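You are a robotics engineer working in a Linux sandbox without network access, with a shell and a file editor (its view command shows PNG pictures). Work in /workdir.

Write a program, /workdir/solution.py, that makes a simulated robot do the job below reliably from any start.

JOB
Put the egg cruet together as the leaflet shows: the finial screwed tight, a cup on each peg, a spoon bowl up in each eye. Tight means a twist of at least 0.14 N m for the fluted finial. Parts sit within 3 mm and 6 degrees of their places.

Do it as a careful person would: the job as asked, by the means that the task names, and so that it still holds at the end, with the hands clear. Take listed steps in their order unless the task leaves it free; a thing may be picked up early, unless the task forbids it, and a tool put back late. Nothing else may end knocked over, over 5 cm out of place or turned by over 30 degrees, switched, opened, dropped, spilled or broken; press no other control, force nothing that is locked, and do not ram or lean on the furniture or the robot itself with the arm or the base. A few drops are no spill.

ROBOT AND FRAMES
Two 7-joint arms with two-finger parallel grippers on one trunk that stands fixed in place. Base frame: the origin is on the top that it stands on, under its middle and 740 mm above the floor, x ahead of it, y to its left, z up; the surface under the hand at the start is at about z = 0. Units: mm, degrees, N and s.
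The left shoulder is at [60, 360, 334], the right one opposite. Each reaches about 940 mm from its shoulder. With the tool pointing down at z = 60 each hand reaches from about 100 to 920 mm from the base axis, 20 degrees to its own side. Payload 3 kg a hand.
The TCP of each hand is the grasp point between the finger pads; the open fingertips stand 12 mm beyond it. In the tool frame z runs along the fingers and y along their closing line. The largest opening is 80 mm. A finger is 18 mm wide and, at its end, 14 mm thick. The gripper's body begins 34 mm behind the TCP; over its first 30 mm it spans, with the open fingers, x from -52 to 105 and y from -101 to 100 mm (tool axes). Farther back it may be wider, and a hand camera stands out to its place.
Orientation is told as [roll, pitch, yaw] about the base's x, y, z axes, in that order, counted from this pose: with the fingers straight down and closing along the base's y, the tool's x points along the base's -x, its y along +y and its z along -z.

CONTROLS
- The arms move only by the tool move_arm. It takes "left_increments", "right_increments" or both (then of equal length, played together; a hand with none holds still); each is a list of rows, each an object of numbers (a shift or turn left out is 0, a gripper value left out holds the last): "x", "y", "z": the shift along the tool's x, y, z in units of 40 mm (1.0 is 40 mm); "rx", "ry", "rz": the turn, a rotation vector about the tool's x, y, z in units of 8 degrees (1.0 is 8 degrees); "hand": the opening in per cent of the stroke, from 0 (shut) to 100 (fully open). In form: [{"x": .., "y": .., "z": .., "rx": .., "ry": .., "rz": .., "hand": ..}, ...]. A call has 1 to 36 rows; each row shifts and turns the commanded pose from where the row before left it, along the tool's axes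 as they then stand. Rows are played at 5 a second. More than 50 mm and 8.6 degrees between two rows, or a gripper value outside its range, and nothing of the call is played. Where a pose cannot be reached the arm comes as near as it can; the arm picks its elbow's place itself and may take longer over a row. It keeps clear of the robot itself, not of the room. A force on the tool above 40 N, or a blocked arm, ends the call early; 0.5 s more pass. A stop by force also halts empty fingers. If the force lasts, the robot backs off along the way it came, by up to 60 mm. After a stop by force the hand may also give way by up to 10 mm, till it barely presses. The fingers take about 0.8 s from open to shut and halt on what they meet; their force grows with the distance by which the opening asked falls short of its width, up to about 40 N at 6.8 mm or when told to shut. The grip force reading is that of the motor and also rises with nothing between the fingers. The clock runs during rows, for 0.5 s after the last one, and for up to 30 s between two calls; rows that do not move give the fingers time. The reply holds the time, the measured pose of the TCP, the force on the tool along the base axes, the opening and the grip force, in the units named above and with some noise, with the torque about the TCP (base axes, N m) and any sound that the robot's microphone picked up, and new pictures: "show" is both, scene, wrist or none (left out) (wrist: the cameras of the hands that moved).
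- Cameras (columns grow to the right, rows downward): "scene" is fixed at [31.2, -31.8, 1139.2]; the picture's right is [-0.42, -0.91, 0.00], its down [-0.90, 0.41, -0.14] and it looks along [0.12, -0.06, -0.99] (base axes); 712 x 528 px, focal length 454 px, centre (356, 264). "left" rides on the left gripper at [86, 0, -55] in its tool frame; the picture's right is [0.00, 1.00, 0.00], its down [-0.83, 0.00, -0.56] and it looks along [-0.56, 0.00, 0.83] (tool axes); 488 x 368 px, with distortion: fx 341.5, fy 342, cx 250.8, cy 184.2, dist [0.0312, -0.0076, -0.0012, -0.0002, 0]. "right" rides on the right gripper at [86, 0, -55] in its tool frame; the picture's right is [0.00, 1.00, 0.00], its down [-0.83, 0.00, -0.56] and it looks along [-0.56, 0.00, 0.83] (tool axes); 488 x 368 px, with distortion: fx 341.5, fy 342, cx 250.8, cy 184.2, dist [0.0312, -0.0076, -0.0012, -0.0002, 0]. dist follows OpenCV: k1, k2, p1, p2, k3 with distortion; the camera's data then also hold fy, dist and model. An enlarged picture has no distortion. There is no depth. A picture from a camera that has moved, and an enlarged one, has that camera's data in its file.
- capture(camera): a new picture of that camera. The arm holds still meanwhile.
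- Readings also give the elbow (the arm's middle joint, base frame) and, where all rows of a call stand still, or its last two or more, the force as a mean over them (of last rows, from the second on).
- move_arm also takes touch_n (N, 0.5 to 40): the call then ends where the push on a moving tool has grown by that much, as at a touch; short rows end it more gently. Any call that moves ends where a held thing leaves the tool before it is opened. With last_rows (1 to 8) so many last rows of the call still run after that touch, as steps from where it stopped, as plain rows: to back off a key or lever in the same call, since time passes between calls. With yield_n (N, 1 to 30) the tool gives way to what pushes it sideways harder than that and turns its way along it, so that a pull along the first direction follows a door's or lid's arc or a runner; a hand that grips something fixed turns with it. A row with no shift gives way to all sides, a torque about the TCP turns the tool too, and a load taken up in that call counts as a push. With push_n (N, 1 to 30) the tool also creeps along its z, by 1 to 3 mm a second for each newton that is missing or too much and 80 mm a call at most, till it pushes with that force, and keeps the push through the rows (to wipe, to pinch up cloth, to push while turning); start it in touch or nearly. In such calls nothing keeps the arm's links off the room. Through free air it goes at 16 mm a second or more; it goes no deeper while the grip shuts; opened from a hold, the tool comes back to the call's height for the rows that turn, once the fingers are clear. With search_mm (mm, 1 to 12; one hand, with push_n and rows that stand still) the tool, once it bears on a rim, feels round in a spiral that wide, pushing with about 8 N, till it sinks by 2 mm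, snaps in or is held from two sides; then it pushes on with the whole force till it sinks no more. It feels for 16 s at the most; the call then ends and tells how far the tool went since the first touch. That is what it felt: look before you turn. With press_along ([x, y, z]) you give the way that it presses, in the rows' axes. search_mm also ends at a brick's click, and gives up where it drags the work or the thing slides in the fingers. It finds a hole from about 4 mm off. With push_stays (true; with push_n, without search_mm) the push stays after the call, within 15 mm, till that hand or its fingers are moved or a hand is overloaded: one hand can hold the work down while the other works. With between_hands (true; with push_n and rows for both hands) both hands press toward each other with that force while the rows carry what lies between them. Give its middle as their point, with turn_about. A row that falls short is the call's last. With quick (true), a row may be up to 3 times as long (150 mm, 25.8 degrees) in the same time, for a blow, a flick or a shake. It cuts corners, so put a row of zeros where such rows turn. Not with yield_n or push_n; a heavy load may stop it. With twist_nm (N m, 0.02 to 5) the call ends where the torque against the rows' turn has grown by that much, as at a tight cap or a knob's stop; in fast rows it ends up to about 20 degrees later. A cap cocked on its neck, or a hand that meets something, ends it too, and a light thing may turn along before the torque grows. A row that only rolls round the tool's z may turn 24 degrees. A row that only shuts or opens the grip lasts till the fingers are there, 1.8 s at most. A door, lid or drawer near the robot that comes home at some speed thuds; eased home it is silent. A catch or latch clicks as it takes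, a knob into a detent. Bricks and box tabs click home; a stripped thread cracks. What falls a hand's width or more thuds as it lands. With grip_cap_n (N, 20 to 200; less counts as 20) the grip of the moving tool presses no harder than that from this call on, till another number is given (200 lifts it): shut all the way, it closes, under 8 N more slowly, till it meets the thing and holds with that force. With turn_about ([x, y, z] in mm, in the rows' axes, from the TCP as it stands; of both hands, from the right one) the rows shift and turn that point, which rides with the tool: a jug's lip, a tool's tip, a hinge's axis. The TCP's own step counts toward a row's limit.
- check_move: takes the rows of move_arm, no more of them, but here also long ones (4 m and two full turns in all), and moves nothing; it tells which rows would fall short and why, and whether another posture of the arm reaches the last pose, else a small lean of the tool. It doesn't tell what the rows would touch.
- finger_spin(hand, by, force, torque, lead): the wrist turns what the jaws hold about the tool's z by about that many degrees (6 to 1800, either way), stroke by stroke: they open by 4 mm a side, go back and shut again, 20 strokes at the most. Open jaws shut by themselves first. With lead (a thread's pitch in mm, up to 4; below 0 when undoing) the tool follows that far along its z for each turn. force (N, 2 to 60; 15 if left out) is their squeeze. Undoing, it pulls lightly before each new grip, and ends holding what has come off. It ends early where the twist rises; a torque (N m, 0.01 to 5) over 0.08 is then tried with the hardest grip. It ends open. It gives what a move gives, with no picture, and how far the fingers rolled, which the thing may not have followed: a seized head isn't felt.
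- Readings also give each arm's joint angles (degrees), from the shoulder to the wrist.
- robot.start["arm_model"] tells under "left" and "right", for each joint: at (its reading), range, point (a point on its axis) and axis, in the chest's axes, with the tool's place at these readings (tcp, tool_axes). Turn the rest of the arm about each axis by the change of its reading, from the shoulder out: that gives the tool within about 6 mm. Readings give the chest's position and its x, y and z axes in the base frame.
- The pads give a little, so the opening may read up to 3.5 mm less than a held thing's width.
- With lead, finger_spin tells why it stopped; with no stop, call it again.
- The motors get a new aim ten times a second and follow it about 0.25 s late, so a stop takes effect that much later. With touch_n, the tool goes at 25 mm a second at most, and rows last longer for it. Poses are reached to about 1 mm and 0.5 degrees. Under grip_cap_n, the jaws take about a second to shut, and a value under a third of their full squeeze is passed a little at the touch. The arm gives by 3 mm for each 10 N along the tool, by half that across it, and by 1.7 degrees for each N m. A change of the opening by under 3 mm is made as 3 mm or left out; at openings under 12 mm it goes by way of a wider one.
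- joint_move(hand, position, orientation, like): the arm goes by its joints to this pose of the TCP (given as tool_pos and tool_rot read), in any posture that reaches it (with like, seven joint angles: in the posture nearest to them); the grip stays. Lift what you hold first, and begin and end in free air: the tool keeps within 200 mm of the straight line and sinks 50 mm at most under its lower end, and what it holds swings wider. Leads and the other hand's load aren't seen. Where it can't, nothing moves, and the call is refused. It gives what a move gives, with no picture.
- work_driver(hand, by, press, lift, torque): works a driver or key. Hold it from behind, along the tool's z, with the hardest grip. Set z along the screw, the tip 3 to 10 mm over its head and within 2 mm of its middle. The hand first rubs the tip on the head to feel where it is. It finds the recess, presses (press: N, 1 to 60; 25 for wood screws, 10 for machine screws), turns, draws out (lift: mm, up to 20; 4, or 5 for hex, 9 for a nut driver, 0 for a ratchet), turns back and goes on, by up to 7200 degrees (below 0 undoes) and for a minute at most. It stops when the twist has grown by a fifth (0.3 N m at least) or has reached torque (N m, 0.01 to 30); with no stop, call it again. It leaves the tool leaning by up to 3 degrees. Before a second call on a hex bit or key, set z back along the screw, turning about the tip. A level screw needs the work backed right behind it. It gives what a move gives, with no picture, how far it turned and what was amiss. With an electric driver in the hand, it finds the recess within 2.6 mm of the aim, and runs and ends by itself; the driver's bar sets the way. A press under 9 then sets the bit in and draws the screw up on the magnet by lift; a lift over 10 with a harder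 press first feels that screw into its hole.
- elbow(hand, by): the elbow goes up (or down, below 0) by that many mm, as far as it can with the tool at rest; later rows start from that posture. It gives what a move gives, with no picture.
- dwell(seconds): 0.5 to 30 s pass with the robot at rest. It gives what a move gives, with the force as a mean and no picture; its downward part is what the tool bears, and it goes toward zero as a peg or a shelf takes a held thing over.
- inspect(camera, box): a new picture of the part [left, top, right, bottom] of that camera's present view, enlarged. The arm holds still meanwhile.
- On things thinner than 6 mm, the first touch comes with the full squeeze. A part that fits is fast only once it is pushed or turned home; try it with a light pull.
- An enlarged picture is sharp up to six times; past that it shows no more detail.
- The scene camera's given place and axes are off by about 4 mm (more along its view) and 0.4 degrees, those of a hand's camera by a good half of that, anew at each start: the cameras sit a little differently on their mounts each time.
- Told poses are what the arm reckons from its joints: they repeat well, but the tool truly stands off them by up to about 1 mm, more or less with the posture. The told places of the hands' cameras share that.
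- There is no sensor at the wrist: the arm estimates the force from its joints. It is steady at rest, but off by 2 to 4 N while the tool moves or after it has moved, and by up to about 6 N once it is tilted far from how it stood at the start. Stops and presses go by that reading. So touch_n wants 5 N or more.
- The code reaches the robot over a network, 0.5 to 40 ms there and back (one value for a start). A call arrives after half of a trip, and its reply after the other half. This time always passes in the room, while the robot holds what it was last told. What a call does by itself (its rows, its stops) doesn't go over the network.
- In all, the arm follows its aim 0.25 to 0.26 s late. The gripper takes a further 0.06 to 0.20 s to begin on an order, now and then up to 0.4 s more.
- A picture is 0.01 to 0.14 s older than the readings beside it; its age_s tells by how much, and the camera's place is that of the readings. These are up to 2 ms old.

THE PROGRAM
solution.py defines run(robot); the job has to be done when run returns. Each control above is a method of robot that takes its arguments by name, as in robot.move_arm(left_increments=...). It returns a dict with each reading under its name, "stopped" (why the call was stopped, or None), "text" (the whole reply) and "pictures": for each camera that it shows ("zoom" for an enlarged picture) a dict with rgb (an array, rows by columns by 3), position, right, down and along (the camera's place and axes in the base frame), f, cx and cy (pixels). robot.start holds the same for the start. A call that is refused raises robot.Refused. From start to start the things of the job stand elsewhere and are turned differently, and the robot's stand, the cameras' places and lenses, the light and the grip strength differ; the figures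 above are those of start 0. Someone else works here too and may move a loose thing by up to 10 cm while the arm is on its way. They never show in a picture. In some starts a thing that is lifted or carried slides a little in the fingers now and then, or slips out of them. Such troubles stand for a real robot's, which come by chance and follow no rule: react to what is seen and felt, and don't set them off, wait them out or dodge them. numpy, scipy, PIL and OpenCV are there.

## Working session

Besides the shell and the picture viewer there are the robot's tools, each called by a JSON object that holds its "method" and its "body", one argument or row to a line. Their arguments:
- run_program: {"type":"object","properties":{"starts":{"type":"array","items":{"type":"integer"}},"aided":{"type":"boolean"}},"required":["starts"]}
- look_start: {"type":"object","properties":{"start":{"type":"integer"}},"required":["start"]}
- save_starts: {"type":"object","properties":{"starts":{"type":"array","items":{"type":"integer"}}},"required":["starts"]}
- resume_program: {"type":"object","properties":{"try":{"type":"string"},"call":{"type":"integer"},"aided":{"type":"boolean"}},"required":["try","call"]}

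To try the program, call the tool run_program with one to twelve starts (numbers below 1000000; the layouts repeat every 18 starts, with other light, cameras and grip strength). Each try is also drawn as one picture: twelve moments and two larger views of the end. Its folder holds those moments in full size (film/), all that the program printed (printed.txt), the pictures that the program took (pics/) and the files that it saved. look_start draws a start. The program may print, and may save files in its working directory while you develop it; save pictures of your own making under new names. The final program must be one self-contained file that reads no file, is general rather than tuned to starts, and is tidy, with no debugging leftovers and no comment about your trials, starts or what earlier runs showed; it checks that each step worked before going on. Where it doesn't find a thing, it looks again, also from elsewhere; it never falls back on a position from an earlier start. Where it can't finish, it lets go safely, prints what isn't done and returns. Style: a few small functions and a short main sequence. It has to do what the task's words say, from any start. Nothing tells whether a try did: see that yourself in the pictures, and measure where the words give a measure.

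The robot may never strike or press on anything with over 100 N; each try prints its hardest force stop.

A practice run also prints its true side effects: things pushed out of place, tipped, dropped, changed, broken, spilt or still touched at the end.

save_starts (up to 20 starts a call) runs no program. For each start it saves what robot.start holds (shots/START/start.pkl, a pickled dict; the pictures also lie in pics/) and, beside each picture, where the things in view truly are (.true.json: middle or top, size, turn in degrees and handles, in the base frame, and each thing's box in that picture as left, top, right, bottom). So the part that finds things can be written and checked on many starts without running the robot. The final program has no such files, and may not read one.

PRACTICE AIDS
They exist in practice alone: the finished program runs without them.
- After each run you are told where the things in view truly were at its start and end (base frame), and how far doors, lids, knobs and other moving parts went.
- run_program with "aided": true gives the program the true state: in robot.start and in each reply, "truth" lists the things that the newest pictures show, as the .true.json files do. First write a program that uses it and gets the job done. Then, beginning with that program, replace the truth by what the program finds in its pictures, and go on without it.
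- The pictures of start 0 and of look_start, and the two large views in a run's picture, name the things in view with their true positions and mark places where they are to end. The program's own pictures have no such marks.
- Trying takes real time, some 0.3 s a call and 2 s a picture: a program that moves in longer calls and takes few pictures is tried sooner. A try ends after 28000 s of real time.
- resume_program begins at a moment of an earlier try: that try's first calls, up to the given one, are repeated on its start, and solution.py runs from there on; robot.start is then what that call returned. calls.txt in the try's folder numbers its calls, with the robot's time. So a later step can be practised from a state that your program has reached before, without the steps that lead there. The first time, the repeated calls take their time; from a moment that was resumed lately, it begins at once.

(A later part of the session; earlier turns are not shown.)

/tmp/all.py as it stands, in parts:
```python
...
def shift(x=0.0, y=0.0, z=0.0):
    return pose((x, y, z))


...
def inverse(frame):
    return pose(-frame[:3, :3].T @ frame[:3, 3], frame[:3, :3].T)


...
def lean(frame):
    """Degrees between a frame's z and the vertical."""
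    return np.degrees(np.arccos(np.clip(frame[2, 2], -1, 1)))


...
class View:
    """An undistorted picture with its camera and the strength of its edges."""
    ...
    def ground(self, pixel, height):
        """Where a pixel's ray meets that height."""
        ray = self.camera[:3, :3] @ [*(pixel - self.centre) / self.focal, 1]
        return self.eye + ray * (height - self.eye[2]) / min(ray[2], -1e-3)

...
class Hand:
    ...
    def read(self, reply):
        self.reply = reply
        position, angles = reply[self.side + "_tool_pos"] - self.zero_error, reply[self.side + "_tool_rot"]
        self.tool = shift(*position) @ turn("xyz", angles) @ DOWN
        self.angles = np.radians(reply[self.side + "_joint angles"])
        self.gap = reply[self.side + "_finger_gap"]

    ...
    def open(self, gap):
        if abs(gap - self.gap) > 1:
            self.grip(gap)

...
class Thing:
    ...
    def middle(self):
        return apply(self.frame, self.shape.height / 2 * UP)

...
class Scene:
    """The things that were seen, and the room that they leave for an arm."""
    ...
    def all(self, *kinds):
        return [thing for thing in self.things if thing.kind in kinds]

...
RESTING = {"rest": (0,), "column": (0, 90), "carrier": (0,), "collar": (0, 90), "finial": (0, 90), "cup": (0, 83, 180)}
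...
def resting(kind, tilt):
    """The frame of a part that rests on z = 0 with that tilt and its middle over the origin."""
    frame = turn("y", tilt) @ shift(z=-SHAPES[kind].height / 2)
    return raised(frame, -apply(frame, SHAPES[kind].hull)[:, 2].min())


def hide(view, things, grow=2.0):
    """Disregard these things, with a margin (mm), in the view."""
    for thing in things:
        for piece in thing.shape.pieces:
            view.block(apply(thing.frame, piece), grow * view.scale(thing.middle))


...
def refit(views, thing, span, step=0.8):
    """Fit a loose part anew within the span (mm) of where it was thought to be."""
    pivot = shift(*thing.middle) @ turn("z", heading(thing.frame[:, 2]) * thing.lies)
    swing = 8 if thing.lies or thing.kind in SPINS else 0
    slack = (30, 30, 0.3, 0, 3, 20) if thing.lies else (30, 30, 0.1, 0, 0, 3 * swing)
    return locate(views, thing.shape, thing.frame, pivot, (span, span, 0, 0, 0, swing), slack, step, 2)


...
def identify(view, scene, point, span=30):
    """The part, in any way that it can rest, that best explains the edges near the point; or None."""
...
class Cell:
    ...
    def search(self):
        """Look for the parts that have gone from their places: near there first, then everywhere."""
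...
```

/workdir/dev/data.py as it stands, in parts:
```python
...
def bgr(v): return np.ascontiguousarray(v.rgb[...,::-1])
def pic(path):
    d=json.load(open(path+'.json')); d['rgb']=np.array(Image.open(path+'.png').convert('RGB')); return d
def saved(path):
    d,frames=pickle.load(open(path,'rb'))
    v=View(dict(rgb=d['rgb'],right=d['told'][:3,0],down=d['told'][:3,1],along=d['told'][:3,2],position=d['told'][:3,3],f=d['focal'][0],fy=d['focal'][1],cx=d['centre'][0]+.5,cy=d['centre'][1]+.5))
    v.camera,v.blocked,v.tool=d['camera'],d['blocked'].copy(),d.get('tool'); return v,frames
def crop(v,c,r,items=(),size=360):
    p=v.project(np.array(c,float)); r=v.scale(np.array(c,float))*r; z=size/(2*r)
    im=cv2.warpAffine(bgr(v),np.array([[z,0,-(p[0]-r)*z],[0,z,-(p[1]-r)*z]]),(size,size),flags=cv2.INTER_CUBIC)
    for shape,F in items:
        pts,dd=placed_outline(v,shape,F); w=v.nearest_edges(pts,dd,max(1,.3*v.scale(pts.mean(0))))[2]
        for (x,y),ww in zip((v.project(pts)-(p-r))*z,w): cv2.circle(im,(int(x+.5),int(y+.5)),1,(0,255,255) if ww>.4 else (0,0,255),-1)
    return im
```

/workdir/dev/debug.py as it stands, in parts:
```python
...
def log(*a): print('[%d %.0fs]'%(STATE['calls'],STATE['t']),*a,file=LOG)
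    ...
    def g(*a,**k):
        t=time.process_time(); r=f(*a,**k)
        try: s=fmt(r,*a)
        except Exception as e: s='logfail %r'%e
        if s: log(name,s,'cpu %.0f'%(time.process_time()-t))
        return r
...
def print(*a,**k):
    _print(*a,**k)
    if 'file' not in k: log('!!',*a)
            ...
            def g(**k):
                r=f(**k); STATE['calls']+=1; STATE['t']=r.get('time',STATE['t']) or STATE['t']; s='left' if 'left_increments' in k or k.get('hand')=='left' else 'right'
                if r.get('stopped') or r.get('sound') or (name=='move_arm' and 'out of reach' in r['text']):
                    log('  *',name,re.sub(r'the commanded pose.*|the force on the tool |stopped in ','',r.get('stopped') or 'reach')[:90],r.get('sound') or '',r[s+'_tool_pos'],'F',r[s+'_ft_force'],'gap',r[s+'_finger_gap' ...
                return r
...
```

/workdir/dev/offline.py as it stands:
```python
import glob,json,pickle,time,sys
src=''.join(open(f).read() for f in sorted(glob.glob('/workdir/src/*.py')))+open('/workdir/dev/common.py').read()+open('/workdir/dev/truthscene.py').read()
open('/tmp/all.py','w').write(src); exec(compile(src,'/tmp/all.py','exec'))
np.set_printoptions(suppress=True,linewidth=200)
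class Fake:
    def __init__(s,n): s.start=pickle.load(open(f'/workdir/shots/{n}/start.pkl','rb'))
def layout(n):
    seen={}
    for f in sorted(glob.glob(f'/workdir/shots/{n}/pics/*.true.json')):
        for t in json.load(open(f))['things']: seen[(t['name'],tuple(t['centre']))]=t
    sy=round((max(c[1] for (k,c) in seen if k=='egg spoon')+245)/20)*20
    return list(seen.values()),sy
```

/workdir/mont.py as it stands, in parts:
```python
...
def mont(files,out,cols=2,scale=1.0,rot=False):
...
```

View /workdir/runs/038_start113/film.png

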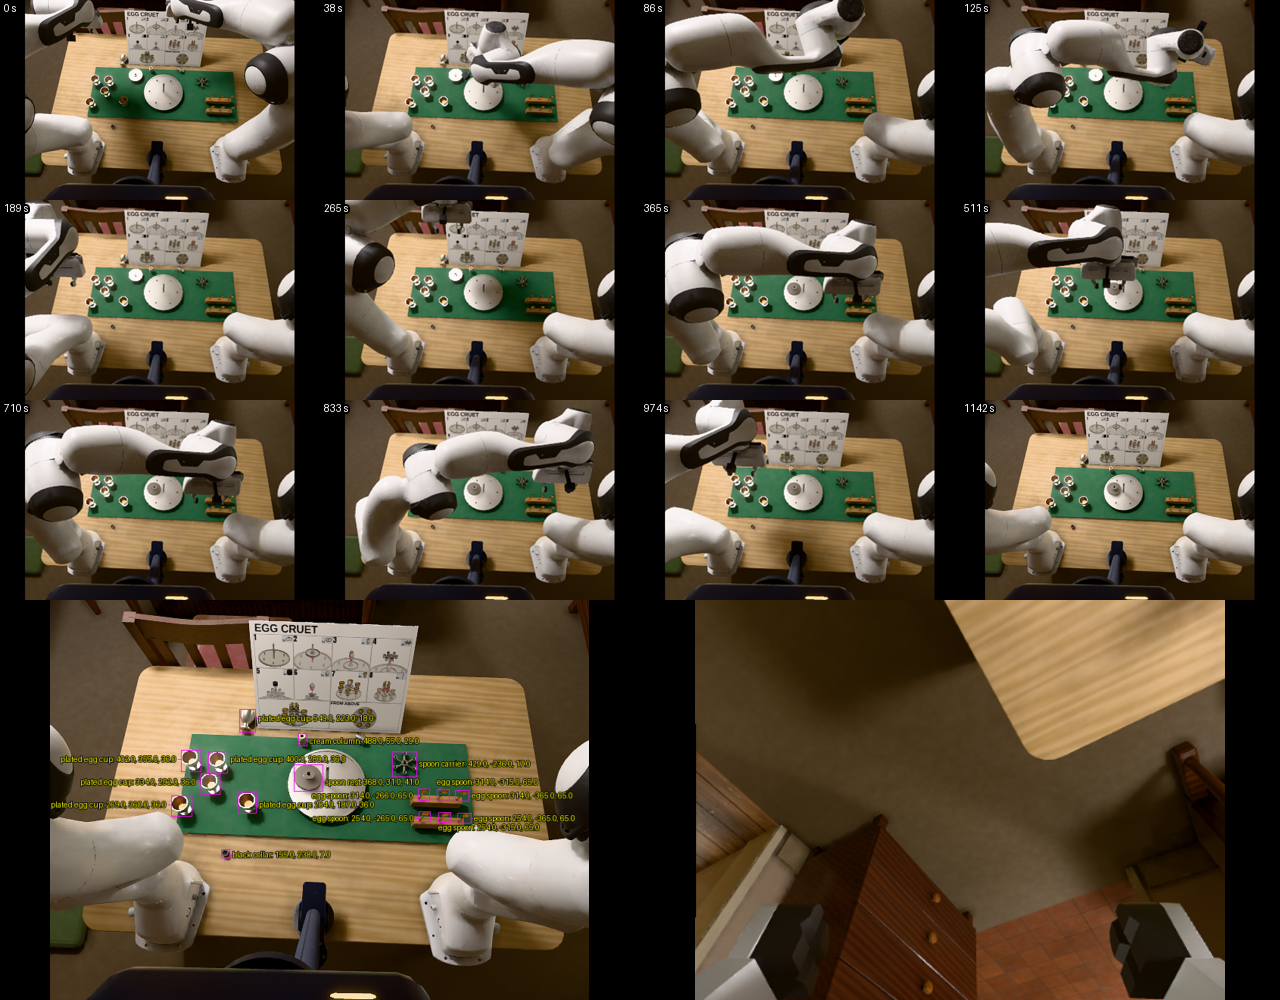

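```bash
cd /workdir && for f in runs/03[1-8]*/log.txt; do awk -v f=${f:5:13} '/choose_plan/{k=$4; n++} /take gap/{g=$5; if(k=="rest") r=r" "g} /left the tool|not in the fingers/{ if($0~/left the tool/){ sub(/.*left the tool; */,""); s=s" | #"n" "k" "$0}} END{print f, "rest gap"r, s}' $f; done | sed 's/F \[[^]]*\]//g' | cut -c1-230; cat > /tmp/t63.py <<'E'
exec(open('/workdir/dev/data.py').read())
ims=[]
for n in (158,162,166,170):
    v,fr=saved(f'/workdir/runs/038_start113/o{n}_seen_in_seat_rest.pkl'); ims.append(bgr(v))
mont(ims,'/workdir/v/m.png',4,.9)
E
rm -f v/m.png; python3 /tmp/t63.py
```

```text
031_start41/l rest gap 17.4 
031_start43/l rest gap 18.5 
031_start54/l rest gap 17.4 
031_start57/l rest gap 17.4 
032_start59/l rest gap 
032_start61/l rest gap 
032_start62/l rest gap 
032_start64/l rest gap 
032_start66/l rest gap 
032_start67/l rest gap 
033_start59/l rest gap 17.3 
033_start61/l rest gap 17.5 
034_start62/l rest gap 17.4 
034_start64/l rest gap 18.5 
034_start66/l rest gap 17.4 
034_start67/l rest gap 17.2 
035_start68/l rest gap 17.4  | #4 column [395.0, 59.0, 57.9]  gap 6.7
035_start70/l rest gap 18.4 
035_start71/l rest gap 17.9  | #11 cup [375.6, 311.7, 85.6]  gap 31.5
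035_start85/l rest gap 18.2 
036_start103/ rest gap 17.4 
036_start73/l rest gap 17.6 
036_start74/l rest gap 18.5 
036_start76/l rest gap 18.4 
036_start78/l rest gap 17.4 
036_start88/l rest gap 18.5 
037_start106/ rest gap 18.5 
037_start81/l rest gap 17.3 
037_start83/l rest gap 17.3  | #10 cup [248.7, 61.6, 112.5]  gap 30.4 | #10 cup the commanded pose is now the measured one
037_start87/l rest gap 17.5  | #13 cup [238.1, 300.6, 181.6]  gap 20.6 | #13 cup the commanded pose is now the measured one
037_start91/l rest gap 17.4 
038_start105/ rest gap 17.4 
038_start109/ rest gap 17.5 
038_start110/ rest gap 17.5 
038_start113/ rest gap 17.4  | #1 rest [450.2, 138.6, 71.2]  gap 9.0 | #2 rest [356.2, -21.8, 220.6]  gap 4.7
038_start120/ rest gap 18.1  | #1 rest [450.5, 38.8, 70.7]  gap 2.2
038_start99/l rest gap 17.5 
```

View /workdir/v/m.png

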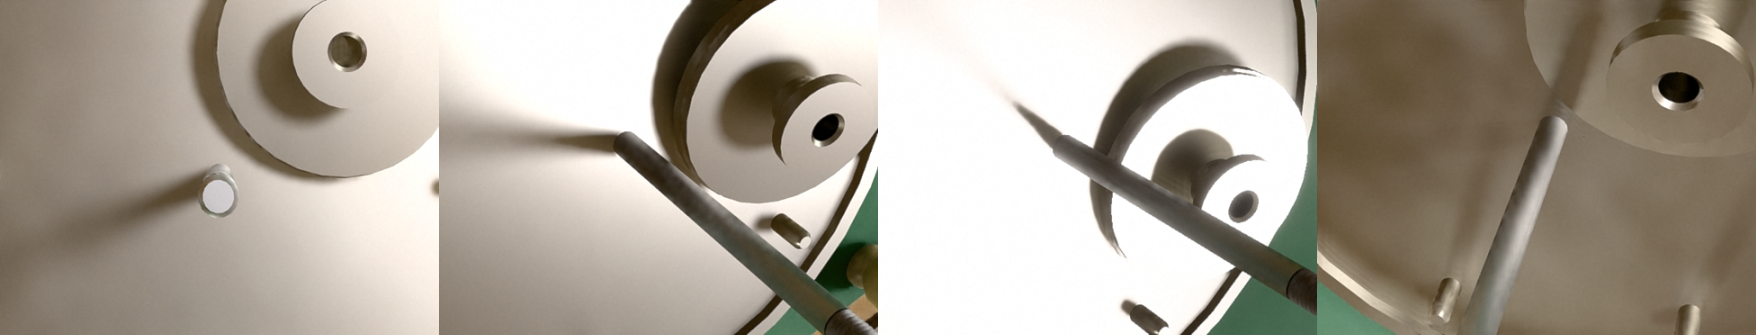

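```bash
cd /workdir && cat > /tmp/t64.py <<'E'
import re,glob,numpy as np
for f in sorted(glob.glob('/workdir/runs/03[3-8]*/log.txt')):
    L=open(f).read().split('\n'); out=[]
    for i,l in enumerate(L):
        m=re.search(r'see_held (\w+) d \[(.*?)\] share ([\d.]+) .* ev (-?\d+)',l)
        if m and m[1] not in('spoon',):
            u=re.search(r'usual d \[(.*?)\] share ([\d.]+) ev (-?\d+)',L[i-1]); d=np.array(m[2].split(),float); du=np.array(u[1].split(),float)
            if (int(m[4])>1.1*int(u[3])+6 and m[1]!='rest') or np.abs(du[:3]).max()>1.3: out.append('%s%s u%s %s/%s'%(m[1],d[[0,2,4]],du[[0,2]],u[2],m[3]))
        m=re.search(r'lower \w+ dz (-?[\d.]+)',l)
        if m and abs(float(m[1]))>1.6: out.append('dz'+m[1])
    print(f[14:26],'; '.join(out))
E
python3 /tmp/t64.py | cut -c1-330
```

```text
033_start59/ finial[-2.6  0.1 12.2] u[-0.4  0.2] 0.49/0.68; finial[1.2 0.7 0.8] u[0.5 0.7] 0.17/0.18; cup[-1.2  0.9  0.3] u[-0.5  0.2] 0.68/0.78; dz-2.1; cup[-0.8  1.   0.5] u[-0.4  0.6] 0.76/0.82; dz-1.8; cup[ 1.2  0.9 -2.9] u[-0.2  1.2] 0.59/0.82; cup[-0.1  1.7  0.2] u[0.3 1.1] 0.57/0.65
033_start61/ finial[-1.  -0.7 -1.5] u[-1.1 -0.6] 0.47/0.57; dz-1.7; cup[0.2 1.1 1.2] u[0.2 1.4] 0.72/0.81
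034_start62/ rest[-5.1  4.4 -0.5] u[-1.5  0.4] 0.25/0.53; cup[-0.6 -0.   0.6] u[-0.5 -0.2] 0.73/0.84; dz-1.7
034_start64/ cup[-2.9  2.7  0.5] u[-0.5  0.1] 0.65/0.70; dz-10.2
034_start66/ 
034_start67/ column[-0.1 -0.1  0. ] u[-0.1 -0. ] 0.77/0.87; finial[ 2.5 -2.   3.6] u[ 0.2 -0.1] 0.20/0.23; cup[ 0.3 -0.3 -0.4] u[ 0.2 -0.2] 0.70/0.79; cup[-0.9  0.   1.3] u[-0.8 -0. ] 0.60/0.73; cup[-0.4 -0.2  3.4] u[-0.5 -0.1] 0.66/0.81
035_start68/ dz4.4; finial[ 1.6  0.1 -4.5] u[0.9 0.5] 0.32/0.35; cup[-2.4  1.7  0.6] u[-0.7  0.1] 0.60/0.69; dz-2.4; dz-1.7
035_start70/ column[ 8.4 -4.5 -1.3] u[0.4 0.2] 0.35/0.72; dz-3.3; carrier[-0.1 -0.  -0.4] u[-0.2  0. ] 0.49/0.56; finial[-1.5  0.5 15. ] u[1.  0.1] 0.40/0.64
035_start71/ finial[-0.4 -0.1 13.1] u[ 0.4 -0.4] 0.46/0.60; finial[ 0.3 -0.1  3.7] u[ 0.1 -0. ] 0.22/0.25; dz-1.8
035_start85/ dz1.9; finial[ 4.7 -3.3 -5.9] u[ 0.1 -0.6] 0.18/0.24
036_start103 dz-2.7; dz1.7; cup[-0.2  0.7 -0.4] u[-0.1  0.5] 0.69/0.80; dz-1.7
036_start73/ column[-0.1 -1.6 -0.3] u[-0.3 -0.4] 0.35/0.74; dz-3.1
036_start74/ dz-2.8; cup[-0.5  2.2 -0.4] u[0.7 0.8] 0.53/0.69; dz-2.2; cup[-1.3  1.5  0.3] u[-0.3  0.5] 0.63/0.74; dz-2.4; cup[-2.   1.4  0.7] u[-0.7  0.1] 0.58/0.66; dz-3.3; dz-1.8; cup[-2.1  0.9  0.2] u[-1.  -0.2] 0.69/0.76; dz-2.4
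036_start76/ dz-3.3
036_start78/ dz-1.7; dz-1.7; carrier[-0.6  1.8 -0.8] u[-0.2  1. ] 0.31/0.41; dz-8.8; dz-2.6; cup[-2.7  0.   2.5] u[0.5 0.3] 0.38/0.92; dz-2.3; cup[-2.   1.3  0.8] u[-0.6 -0.1] 0.68/0.86; dz-2.8
036_start88/ column[-0.5 -1.1 -0.3] u[-0.6 -0.9] 0.54/0.83; carrier[-0.3  0.7 -0.3] u[-0.2  0.7] 0.57/0.66; dz-2.7; finial[0.2 1.  0.3] u[0.4 0.5] 0.31/0.53
037_start106 dz-3.0; cup[-2.2  1.9  0.6] u[-0.7  0.4] 0.73/0.82; dz-2.7; cup[-1.3  0.9  0.4] u[-0.3 -0. ] 0.75/0.88; dz-2.2
037_start81/ dz-2.3
037_start83/ carrier[-0.   0.  -0.4] u[ 0. -0.] 0.58/0.62; dz-2.3; cup[ 0.6  0.2 -0.4] u[0.4 0.4] 0.58/0.72; cup[-1.   1.6 -0.1] u[-0.2  0.8] 0.65/0.71; dz-3.1; cup[-0.5  1.2  0.4] u[-0.2  0.9] 0.76/0.84; dz-2.1; cup[-2.1  0.7  2.6] u[-1.1 -0.3] 0.59/0.72; dz-2.4; cup[0.2 0.8 0.1] u[-0.8  1.8] 0.35/0.74; cup[0.1 0.7 1.6] u[0.1 0
037_start87/ dz-2.3; cup[-1.   0.3  0.6] u[-0.8  0.1] 0.81/0.90; cup[-0.4  0.3  1. ] u[-0.5  0.4] 0.68/0.82; cup[-1.9  0.9  0.5] u[-1.7  0.6] 0.79/0.83
037_start91/ column[ 0.2 -1.8 -0.3] u[-0.2 -1.6] 0.82/0.85; dz-2.8; dz-2.2
038_start105 carrier[ 0.   0.8 -0.2] u[0.1 0.7] 0.64/0.71; dz-2.8; finial[0.4 0.3 0.8] u[-0.3  0.2] 0.56/0.67; cup[-1.8  0.3  0.1] u[-1.  -0.4] 0.52/0.75; dz-2.3; cup[-1.3  1.   0.2] u[-0.6  0.2] 0.61/0.73; dz-2.5
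038_start109 dz-3.6; finial[-2.2  1.3  0.9] u[-0.2 -0. ] 0.60/0.72; dz1.7; cup[-1.2  1.   0.4] u[ 0.1 -0.4] 0.64/0.72; dz-2.4
038_start110 dz-3.0; finial[ 0.4  2.3 -0.5] u[0.9 1.8] 0.64/0.73; cup[-2.8  2.1  1.1] u[-0.7  0. ] 0.57/0.70; dz-2.9; cup[-1.7  1.1  3. ] u[-0.6  0. ] 0.67/0.85; dz-2.4
038_start113 
038_start120 column[-2.1  0.8 -0.8] u[-0.6 -0.1] 0.61/0.75; carrier[-0.5  1.  -0.3] u[0.  0.5] 0.41/0.69; dz-3.4; finial[-1.   0.6  0.1] u[-0.3  0.1] 0.56/0.65; cup[ 0.1  0.2 -0.4] u[0.  0.2] 0.69/0.77; dz-1.7; dz-1.7; dz-1.7
038_start99/ dz-3.3; cup[-0.7  0.4  0.8] u[-0.1 -0.2] 0.76/0.85; dz-1.9
```

```bash
cd /workdir && cat > /tmp/t65.py <<'E'
import re,glob,numpy as np
for f in sorted(glob.glob('/workdir/runs/038*/log.txt')):
    L=open(f).read().split('\n'); print(f[14:26]); line=''
    for i,l in enumerate(L):
        if 'choose_plan spoon' in l: print('  ',line) if line else 0; line=re.search(r'(left|right)',l)[1][0]+re.search(r'tilt (-?\d+)',l)[1]
        if line and 'take gap' in l: line+=' g'+l.split()[4]
        if 'gauge_spoon' in l:
            s=re.search(r'd \[(.*?)\] share ([\d.]+) .* ev (-?\d+)',L[i-1]); u=re.search(r'd \[(.*?)\] share ([\d.]+) ev (-?\d+)',L[i-2])
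            line+=' | G u %s %s s %s %s [%s]'%(u[2],u[3],s[2],s[3],' '.join(s[1].split()))
        m=re.search(r'ways_to_socket \[(.*?)\] seen \[(.*?)\]',l)
        if m: line+=' %.1f/%.1f'%tuple(np.hypot(*np.array(x.split(),float)) for x in m.groups())
        if line and ' * ' in l: line+=' STOP'
    print('  ',line)
E
python3 /tmp/t65.py
```

```text
038_start105
   l45 g18.1 | G u 0.69 21 s 0.68 21 [0.1 -0.1 0.1 -0.2 -1.2 -0.3] 1.1/0.5 0.2/1.0 0.5/0.5
   r45 g18.1 | G u 0.67 21 s 0.66 21 [0.7 0.4 0.7 -1.1 -0.8 -0.4] 1.9/2.1 0.6/1.3 0.5/0.8
   l45 g18.1 | G u 0.68 21 s 0.68 21 [-0.4 -0.1 1. -0.1 -1.5 -0.6] 1.3/1.1 0.5/0.4 0.3/0.2
   l14 g3.4 | G u 0.69 27 s 0.69 27 [0.8 0.5 -0.9 -1.1 0.1 0.4] 0.7/1.8 0.3/1.9 0.3/2.9
   l45 g18.1 | G u 0.62 16 s 0.61 16 [-0.4 0. 1.1 -0.2 -1.4 0.1] 1.1/1.1 0.5/1.0 0.6/0.8
   l45 g18.1 | G u 0.61 17 s 0.61 17 [-0.2 0. 0.9 -0. -1.4 -0.1] 0.7/1.2 0.1/0.2 0.2/0.4
038_start109
   l29 g3.2 | G u 0.83 20 s 0.83 20 [0. -0.5 -0.1 0.7 -0.4 1.] 1.3/1.3 0.1/0.2 0.2/0.9
   l29 g3.2 | G u 0.90 23 s 0.90 23 [-0.1 -0.5 -0.3 0.7 -0.6 0.5] 1.9/1.9 0.5/0.4 0.4/0.7
   r45 g18.1 | G u 0.77 28 s 0.77 27 [-0.2 -0.1 0.9 -0.6 -0.3 -0.4] 0.7/0.8 0.3/0.4 0.4/0.8
   r52 g18.1 | G u 0.80 25 s 0.79 25 [0.4 0. 1.4 -0.2 0.8 -0.] 0.7/0.7 0.3/0.4 0.4/0.4
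   r52 g18.1 | G u 0.68 16 s 0.79 24 [-0.6 -0. 1. 0.4 0.7 0.4] 0.6/0.7 0.5/0.7 0.6/0.8
   r45 g18.1 | G u 0.72 25 s 0.75 27 [0.6 -0. 1.3 -0.3 -0. -0.2] 1.1/0.6 0.5/0.5 0.0/0.3
038_start110
   l29 g3.4 | G u 0.81 21 s 0.81 21 [0.5 -0.6 0.1 0.6 -0.5 2.2] 0.8/0.7 0.4/0.4 0.2/1.2
   l29 g3.4 | G u 0.85 23 s 0.81 22 [0.5 -0.7 0.1 0.6 -0.3 3.8] 1.3/1.9 0.2/0.5 0.6/1.1
   r45 g18.2 | G u 0.76 27 s 0.73 25 [0.1 -0. 0.8 -0. -0.7 0.2] 1.7/1.9 0.6/0.7 0.7/0.7
   r52 g18.2 | G u 0.79 23 s 0.79 24 [-0.3 0.2 0.9 0.6 -0. 0.3] 0.6/0.7 0.3/0.7 0.4/0.5
   r52 g18.2 | G u 0.79 23 s 0.79 23 [0.1 0.1 1.6 0.2 -0.4 0.3] 1.3/1.3 0.2/0.2 0.4/0.5
   r45 g18.2 | G u 0.76 27 s 0.75 26 [0.4 0. 1.3 0.4 -0.3 0.3] 0.7/0.7 0.1/1.1 0.4/0.5
038_start113
   
038_start120
   l29 g3.4 | G u 0.93 26 s 0.93 26 [-0.3 -0.1 -0.4 0.6 0.4 0.3] 0.7/0.6 0.5/0.6 0.6/1.9
   l29 g3.4 | G u 0.93 26 s 0.94 26 [0.1 -0.1 -0.6 1. -0. 0.6] 0.8/1.9 0.1/1.9 0.4/1.2
   r45 g18.1 | G u 0.76 27 s 0.74 26 [-0.6 -0. 0.7 0.1 -0.8 -1.3] 1.6/1.5 0.3/0.3 0.6/0.8
   r52 g18.1 | G u 0.84 27 s 0.81 26 [0.3 0.2 -0.1 0.1 0.4 -0.2] 1.0/1.0 0.3/0.3 0.5/0.4
   r52 g18.1 | G u 0.80 24 s 0.81 25 [0. -0.1 1.3 0.6 -0.1 -0.9] 1.0/0.9 0.8/0.8 0.4/0.1 0.6/1.2
   r45 g18.1 | G u 0.78 28 s 0.78 28 [0.5 -0. 0.6 1.7 -1.7 -3.8] 0.9/0.9 0.5/1.1 0.5/0.4
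038_start99/
   l29 g3.3 | G u 0.88 22 s 0.88 22 [0.6 -0.5 0.1 1. -1.1 1.] 0.8/0.9 0.6/0.7 0.9/1.2
   l29 g3.3 | G u 0.83 21 s 0.83 21 [0.2 -0.5 0.2 0.9 -0.8 0.9] 1.6/1.7 0.1/0.0 0.4/0.3
   r44 g18.2 | G u 0.74 25 s 0.76 26 [0.9 -0.2 1.2 -0. -0.4 -0.3] 0.4/0.3 0.8/1.1
   r51 g18.2 | G u 0.51 7 s 0.77 22 [0.9 -0. 1.9 0.3 0.8 0.1] 0.2/0.6 0.3/0.4
   r44 g18.2 | G u 0.78 26 s 0.77 26 [-0. -0.1 0.9 -0.1 -0.6 -0.1] 0.7/0.8 0.5/0.6 0.6/0.7
   r51 g18.2 | G u 0.84 22 s 0.82 23 [-0.5 0. 1.2 0.4 0.5 -0.5] 0.7/0.7 0.7/0.8 0.4/0.3 0.4/0.6
```

```bash
cd /workdir && sed -n '113,124p;147,154p' runs/038_start113/calls.txt | cut -c1-220; cp solution.py /tmp/sol_038.py
```

```text
113 238.2 s inspect
114 239.8 s move_arm
115 240.5 s move_arm
116 243.5 s move_arm
117 244.8 s move_arm
118 246.1 s move_arm
119 247.4 s move_arm
120 248.9 s move_arm
121 250.0 s move_arm
122 251.1 s move_arm
123 253.2 s move_arm
124 254.8 s move_arm
147 285.1 s move_arm
148 286.4 s move_arm
149 287.9 s move_arm
150 289.2 s move_arm
151 289.6 s check_move
152 293.5 s move_arm
153 295.0 s move_arm
154 295.0 s check_move
```

```bash
cd /workdir && cat > solution.py <<'E'
import numpy as np
from scipy.spatial.transform import Rotation as R
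def run(robot):
    r=robot.start
    def rep(tag,r): print(tag,r['left_tool_pos'],'gap',r['left_finger_gap'],'grip',r['left_finger_force'],'F',r['left_ft_force'],r['stopped'])
    M=R.from_euler('xyz',r['left_tool_rot'],degrees=True).as_matrix()@np.diag([-1,1,-1])
    def row(d): return dict(zip('xyz',map(float,M.T@np.array(d,float)/40)))
    rep('before',robot.dwell(seconds=1))
    rep('grip',robot.move_arm(left_increments=[{'hand':0},{}],grip_cap_n=200))
    rep('lift',robot.move_arm(left_increments=[row((0,0,12.5))]*2+[{},{}]))
    rep('dwell',robot.dwell(seconds=1))
    rep('up',robot.move_arm(left_increments=[row((0,0,30))]*3+[{},{}]))
    rep('down',robot.move_arm(left_increments=[row((0,0,-30))]*3+[{},{}]))
    rep('dwell',robot.dwell(seconds=1))
E
```

```text
(no output)
```

{"method": "resume_program", "body": {
  "try": "038_start113",
  "call": 119
}}

```text
start 113: the program ran to its end; ended at 257 s after 7 calls; force stops 0; side effects: none; picture: runs/039_start113/film.png
truly, at the start (base frame, mm): spoon rest middle [450.0, 140.0, 24.0], turned -90.0 degrees; cream column middle [488.0, 55.0, 29.0], turned -43.0 degrees; spoon carrier middle [429.0, -236.0, 17.0], turned 88.0 degrees; black collar middle [155.0, 238.0, 7.0], turned -164.0 degrees; plated egg cup middle [284.0, 187.0, 36.0], turned 31.0 degrees; egg spoon middle [254.0, -265.0, 65.0], turned -90.0 degrees; plated egg cup middle [269.0, 360.0, 36.0], turned -165.0 degrees; egg spoon middle [254.0, -315.0, 65.0], turned -90.0 degrees; plated egg cup middle [549.0, 223.0, 18.0], turned -94.0 degrees; egg spoon middle [254.0, -365.0, 65.0], turned -90.0 degrees; plated egg cup middle [334.0, 292.0, 36.0], turned -176.0 degrees; egg spoon middle [314.0, -266.0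, 65.0], turned -90.0 degrees; plated egg cup middle [400.0, 280.0, 36.0], turned 34.0 degrees; egg spoon middle [314.0, -315.0, 65.0], turned -90.0 degrees; plated egg cup middle [402.0, 355.0, 36.0], turned -178.0 degrees; egg spoon middle [314.0, -365.0, 65.0], turned -90.0 degrees
truly, at the end (base frame, mm): spoon rest middle [451.0, 140.0, 24.0], turned -89.0 degrees; spoon carrier middle [429.0, -236.0, 17.0], turned 88.0 degrees; black collar middle [155.0, 238.0, 7.0], turned -164.0 degrees; plated egg cup middle [284.0, 187.0, 36.0], turned 31.0 degrees; egg spoon middle [254.0, -265.0, 65.0], turned -90.0 degrees; plated egg cup middle [269.0, 360.0, 36.0], turned -166.0 degrees; egg spoon middle [254.0, -315.0, 65.0], turned -90.0 degrees; plated egg cup middle [549.0, 223.0, 18.0], turned -94.0 degrees; egg spoon middle [254.0, -365.0, 65.0], turned -90.0 degrees; plated egg cup middle [334.0, 292.0, 36.0], turned -176.0 degrees; egg spoon middle [314.0, -266.0, 65.0], turned -90.0 degrees; plated egg cup middle [400.0, 280.0, 36.0], turned 34.0 degrees; egg spoon middle [314.0, -315.0, 65.0], turned -90.0 degrees; egg spoon middle [314.0, -365.0, 65.0], turned -90.0 degrees; fluted finial middle [499.0, -116.0, 22.0], turned -30.0 degrees; cruet stand middle [355.0, -20.0, 73.0], turned -90.0 degrees
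before [450.6, 138.8, 45.3] gap 30.4 grip 0.2 F [1.8, 1.4, 0.1] None
grip [450.7, 138.8, 45.3] gap 17.4 grip 29.6 F [2.0, 1.9, 0.2] None
lift [450.0, 138.9, 70.9] gap 0.0 grip 21.4 F [0.4, 1.0, 0.2] stopped in row 4 (left hand): the held thing left the tool; the commanded pose is now the measured one
dwell [450.0, 138.8, 70.8] gap 0.0 grip 21.5 F [0.4, 1.0, 0.2] None
up [449.6, 138.5, 160.8] gap 0.0 grip 20.9 F [1.2, -0.5, -0.8] None
down [449.9, 139.0, 71.2] gap 0.0 grip 21.1 F [1.7, 2.0, 0.3] None
dwell [449.8, 139.1, 71.2] gap 0.0 grip 21.3 F [1.7, 2.0, 0.3] None
```

```bash
cd /workdir && cp /tmp/sol_038.py solution.py
cat > /tmp/t66.py <<'E'
exec(open('/workdir/dev/data.py').read())
RESTING['rest']=(0,180)
v0,fr=saved('/workdir/runs/038_start113/o158_seen_in_seat_rest.pkl'); err=inverse(v0.told)@v0.camera
sc=Scene(); st=shift(355,-20,9); sc.things=[Thing('stand',st),Thing('board',st)]
P=np.array([368,31,41.]); ims=[]; n=0
for f in sorted(glob.glob('/workdir/runs/038_start113/pics/*.json')):
    if int(f.split('/')[-1][:3])<0 or 'true' in f: continue
    d=json.load(open(f))
    if 'position' not in d: continue
    ax=np.array([d[k] for k in('right','down','along')]).T; loc=(P-d['position'])@ax; px=loc[:2]/loc[2]*d['f']+[d['cx'],d['cy']]
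    if d['f']>600 and loc[2]>330 and (abs(px-[244,184])<[140,110]).all():
        v=View(pic(f[:-5]),err); hide(v,sc.things,5); t=Thing('rest',shift(368,31,25.5)@resting('rest',180)); g=refit([v],t,4)
        c=v.ground(np.array([244,184.]),41); r=identify(v,sc,c)
        print(f[-16:],c.round(),g.frame[:3,3].round(1),round(lean(g.frame)),'%.2f %.2f %.0f'%(g.share,g.shown,g.evidence),r and (r.kind,r.middle.round(),lean(r.frame)),flush=True)
        ims.append(crop(v,P,60,[(t.shape,g.frame)],330)); n+=1
        if n>=10: break
mont(ims,'/workdir/v/m.png',5)
E
rm -f v/m.png; ls runs/038_start113/pics | tail -3; OMP_NUM_THREADS=1 python3 /tmp/t66.py
```

```text
620_zoom.png
621_zoom.json
621_zoom.png
cs/206_zoom.json [365.  29.  41.] [367.9  32.3  55.5] 180 0.49 0.89 49 None
cs/216_zoom.json [373.  -2.  41.] [369.5  28.8  55.5] 179 0.29 0.69 -15 None
cs/267_zoom.json [363.  27.  41.] [369.6  29.6  55.4] 178 0.49 0.98 57 None
cs/299_zoom.json [361.  28.  41.] [370.4  29.8  55.5] 179 0.33 0.93 -7 None
cs/303_zoom.json [349.  14.  41.] [369.5  29.4  55.5] 180 0.34 0.97 -2 None
cs/330_zoom.json [366.  27.  41.] [368.5  32.5  55.5] 178 0.45 0.95 38 None
cs/357_zoom.json [357.  20.  41.] [369.6  29.2  55.5] 178 0.36 0.81 2 None
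cs/374_zoom.json [369.  26.  41.] [369.8  29.3  55.4] 178 0.40 0.94 19 None
cs/378_zoom.json [397.  61.  41.] [369.9  29.2  55.4] 178 0.41 0.83 20 None
cs/394_zoom.json [371.  -2.  41.] [369.4  29.5  55.5] 178 0.32 0.69 -7 None
```

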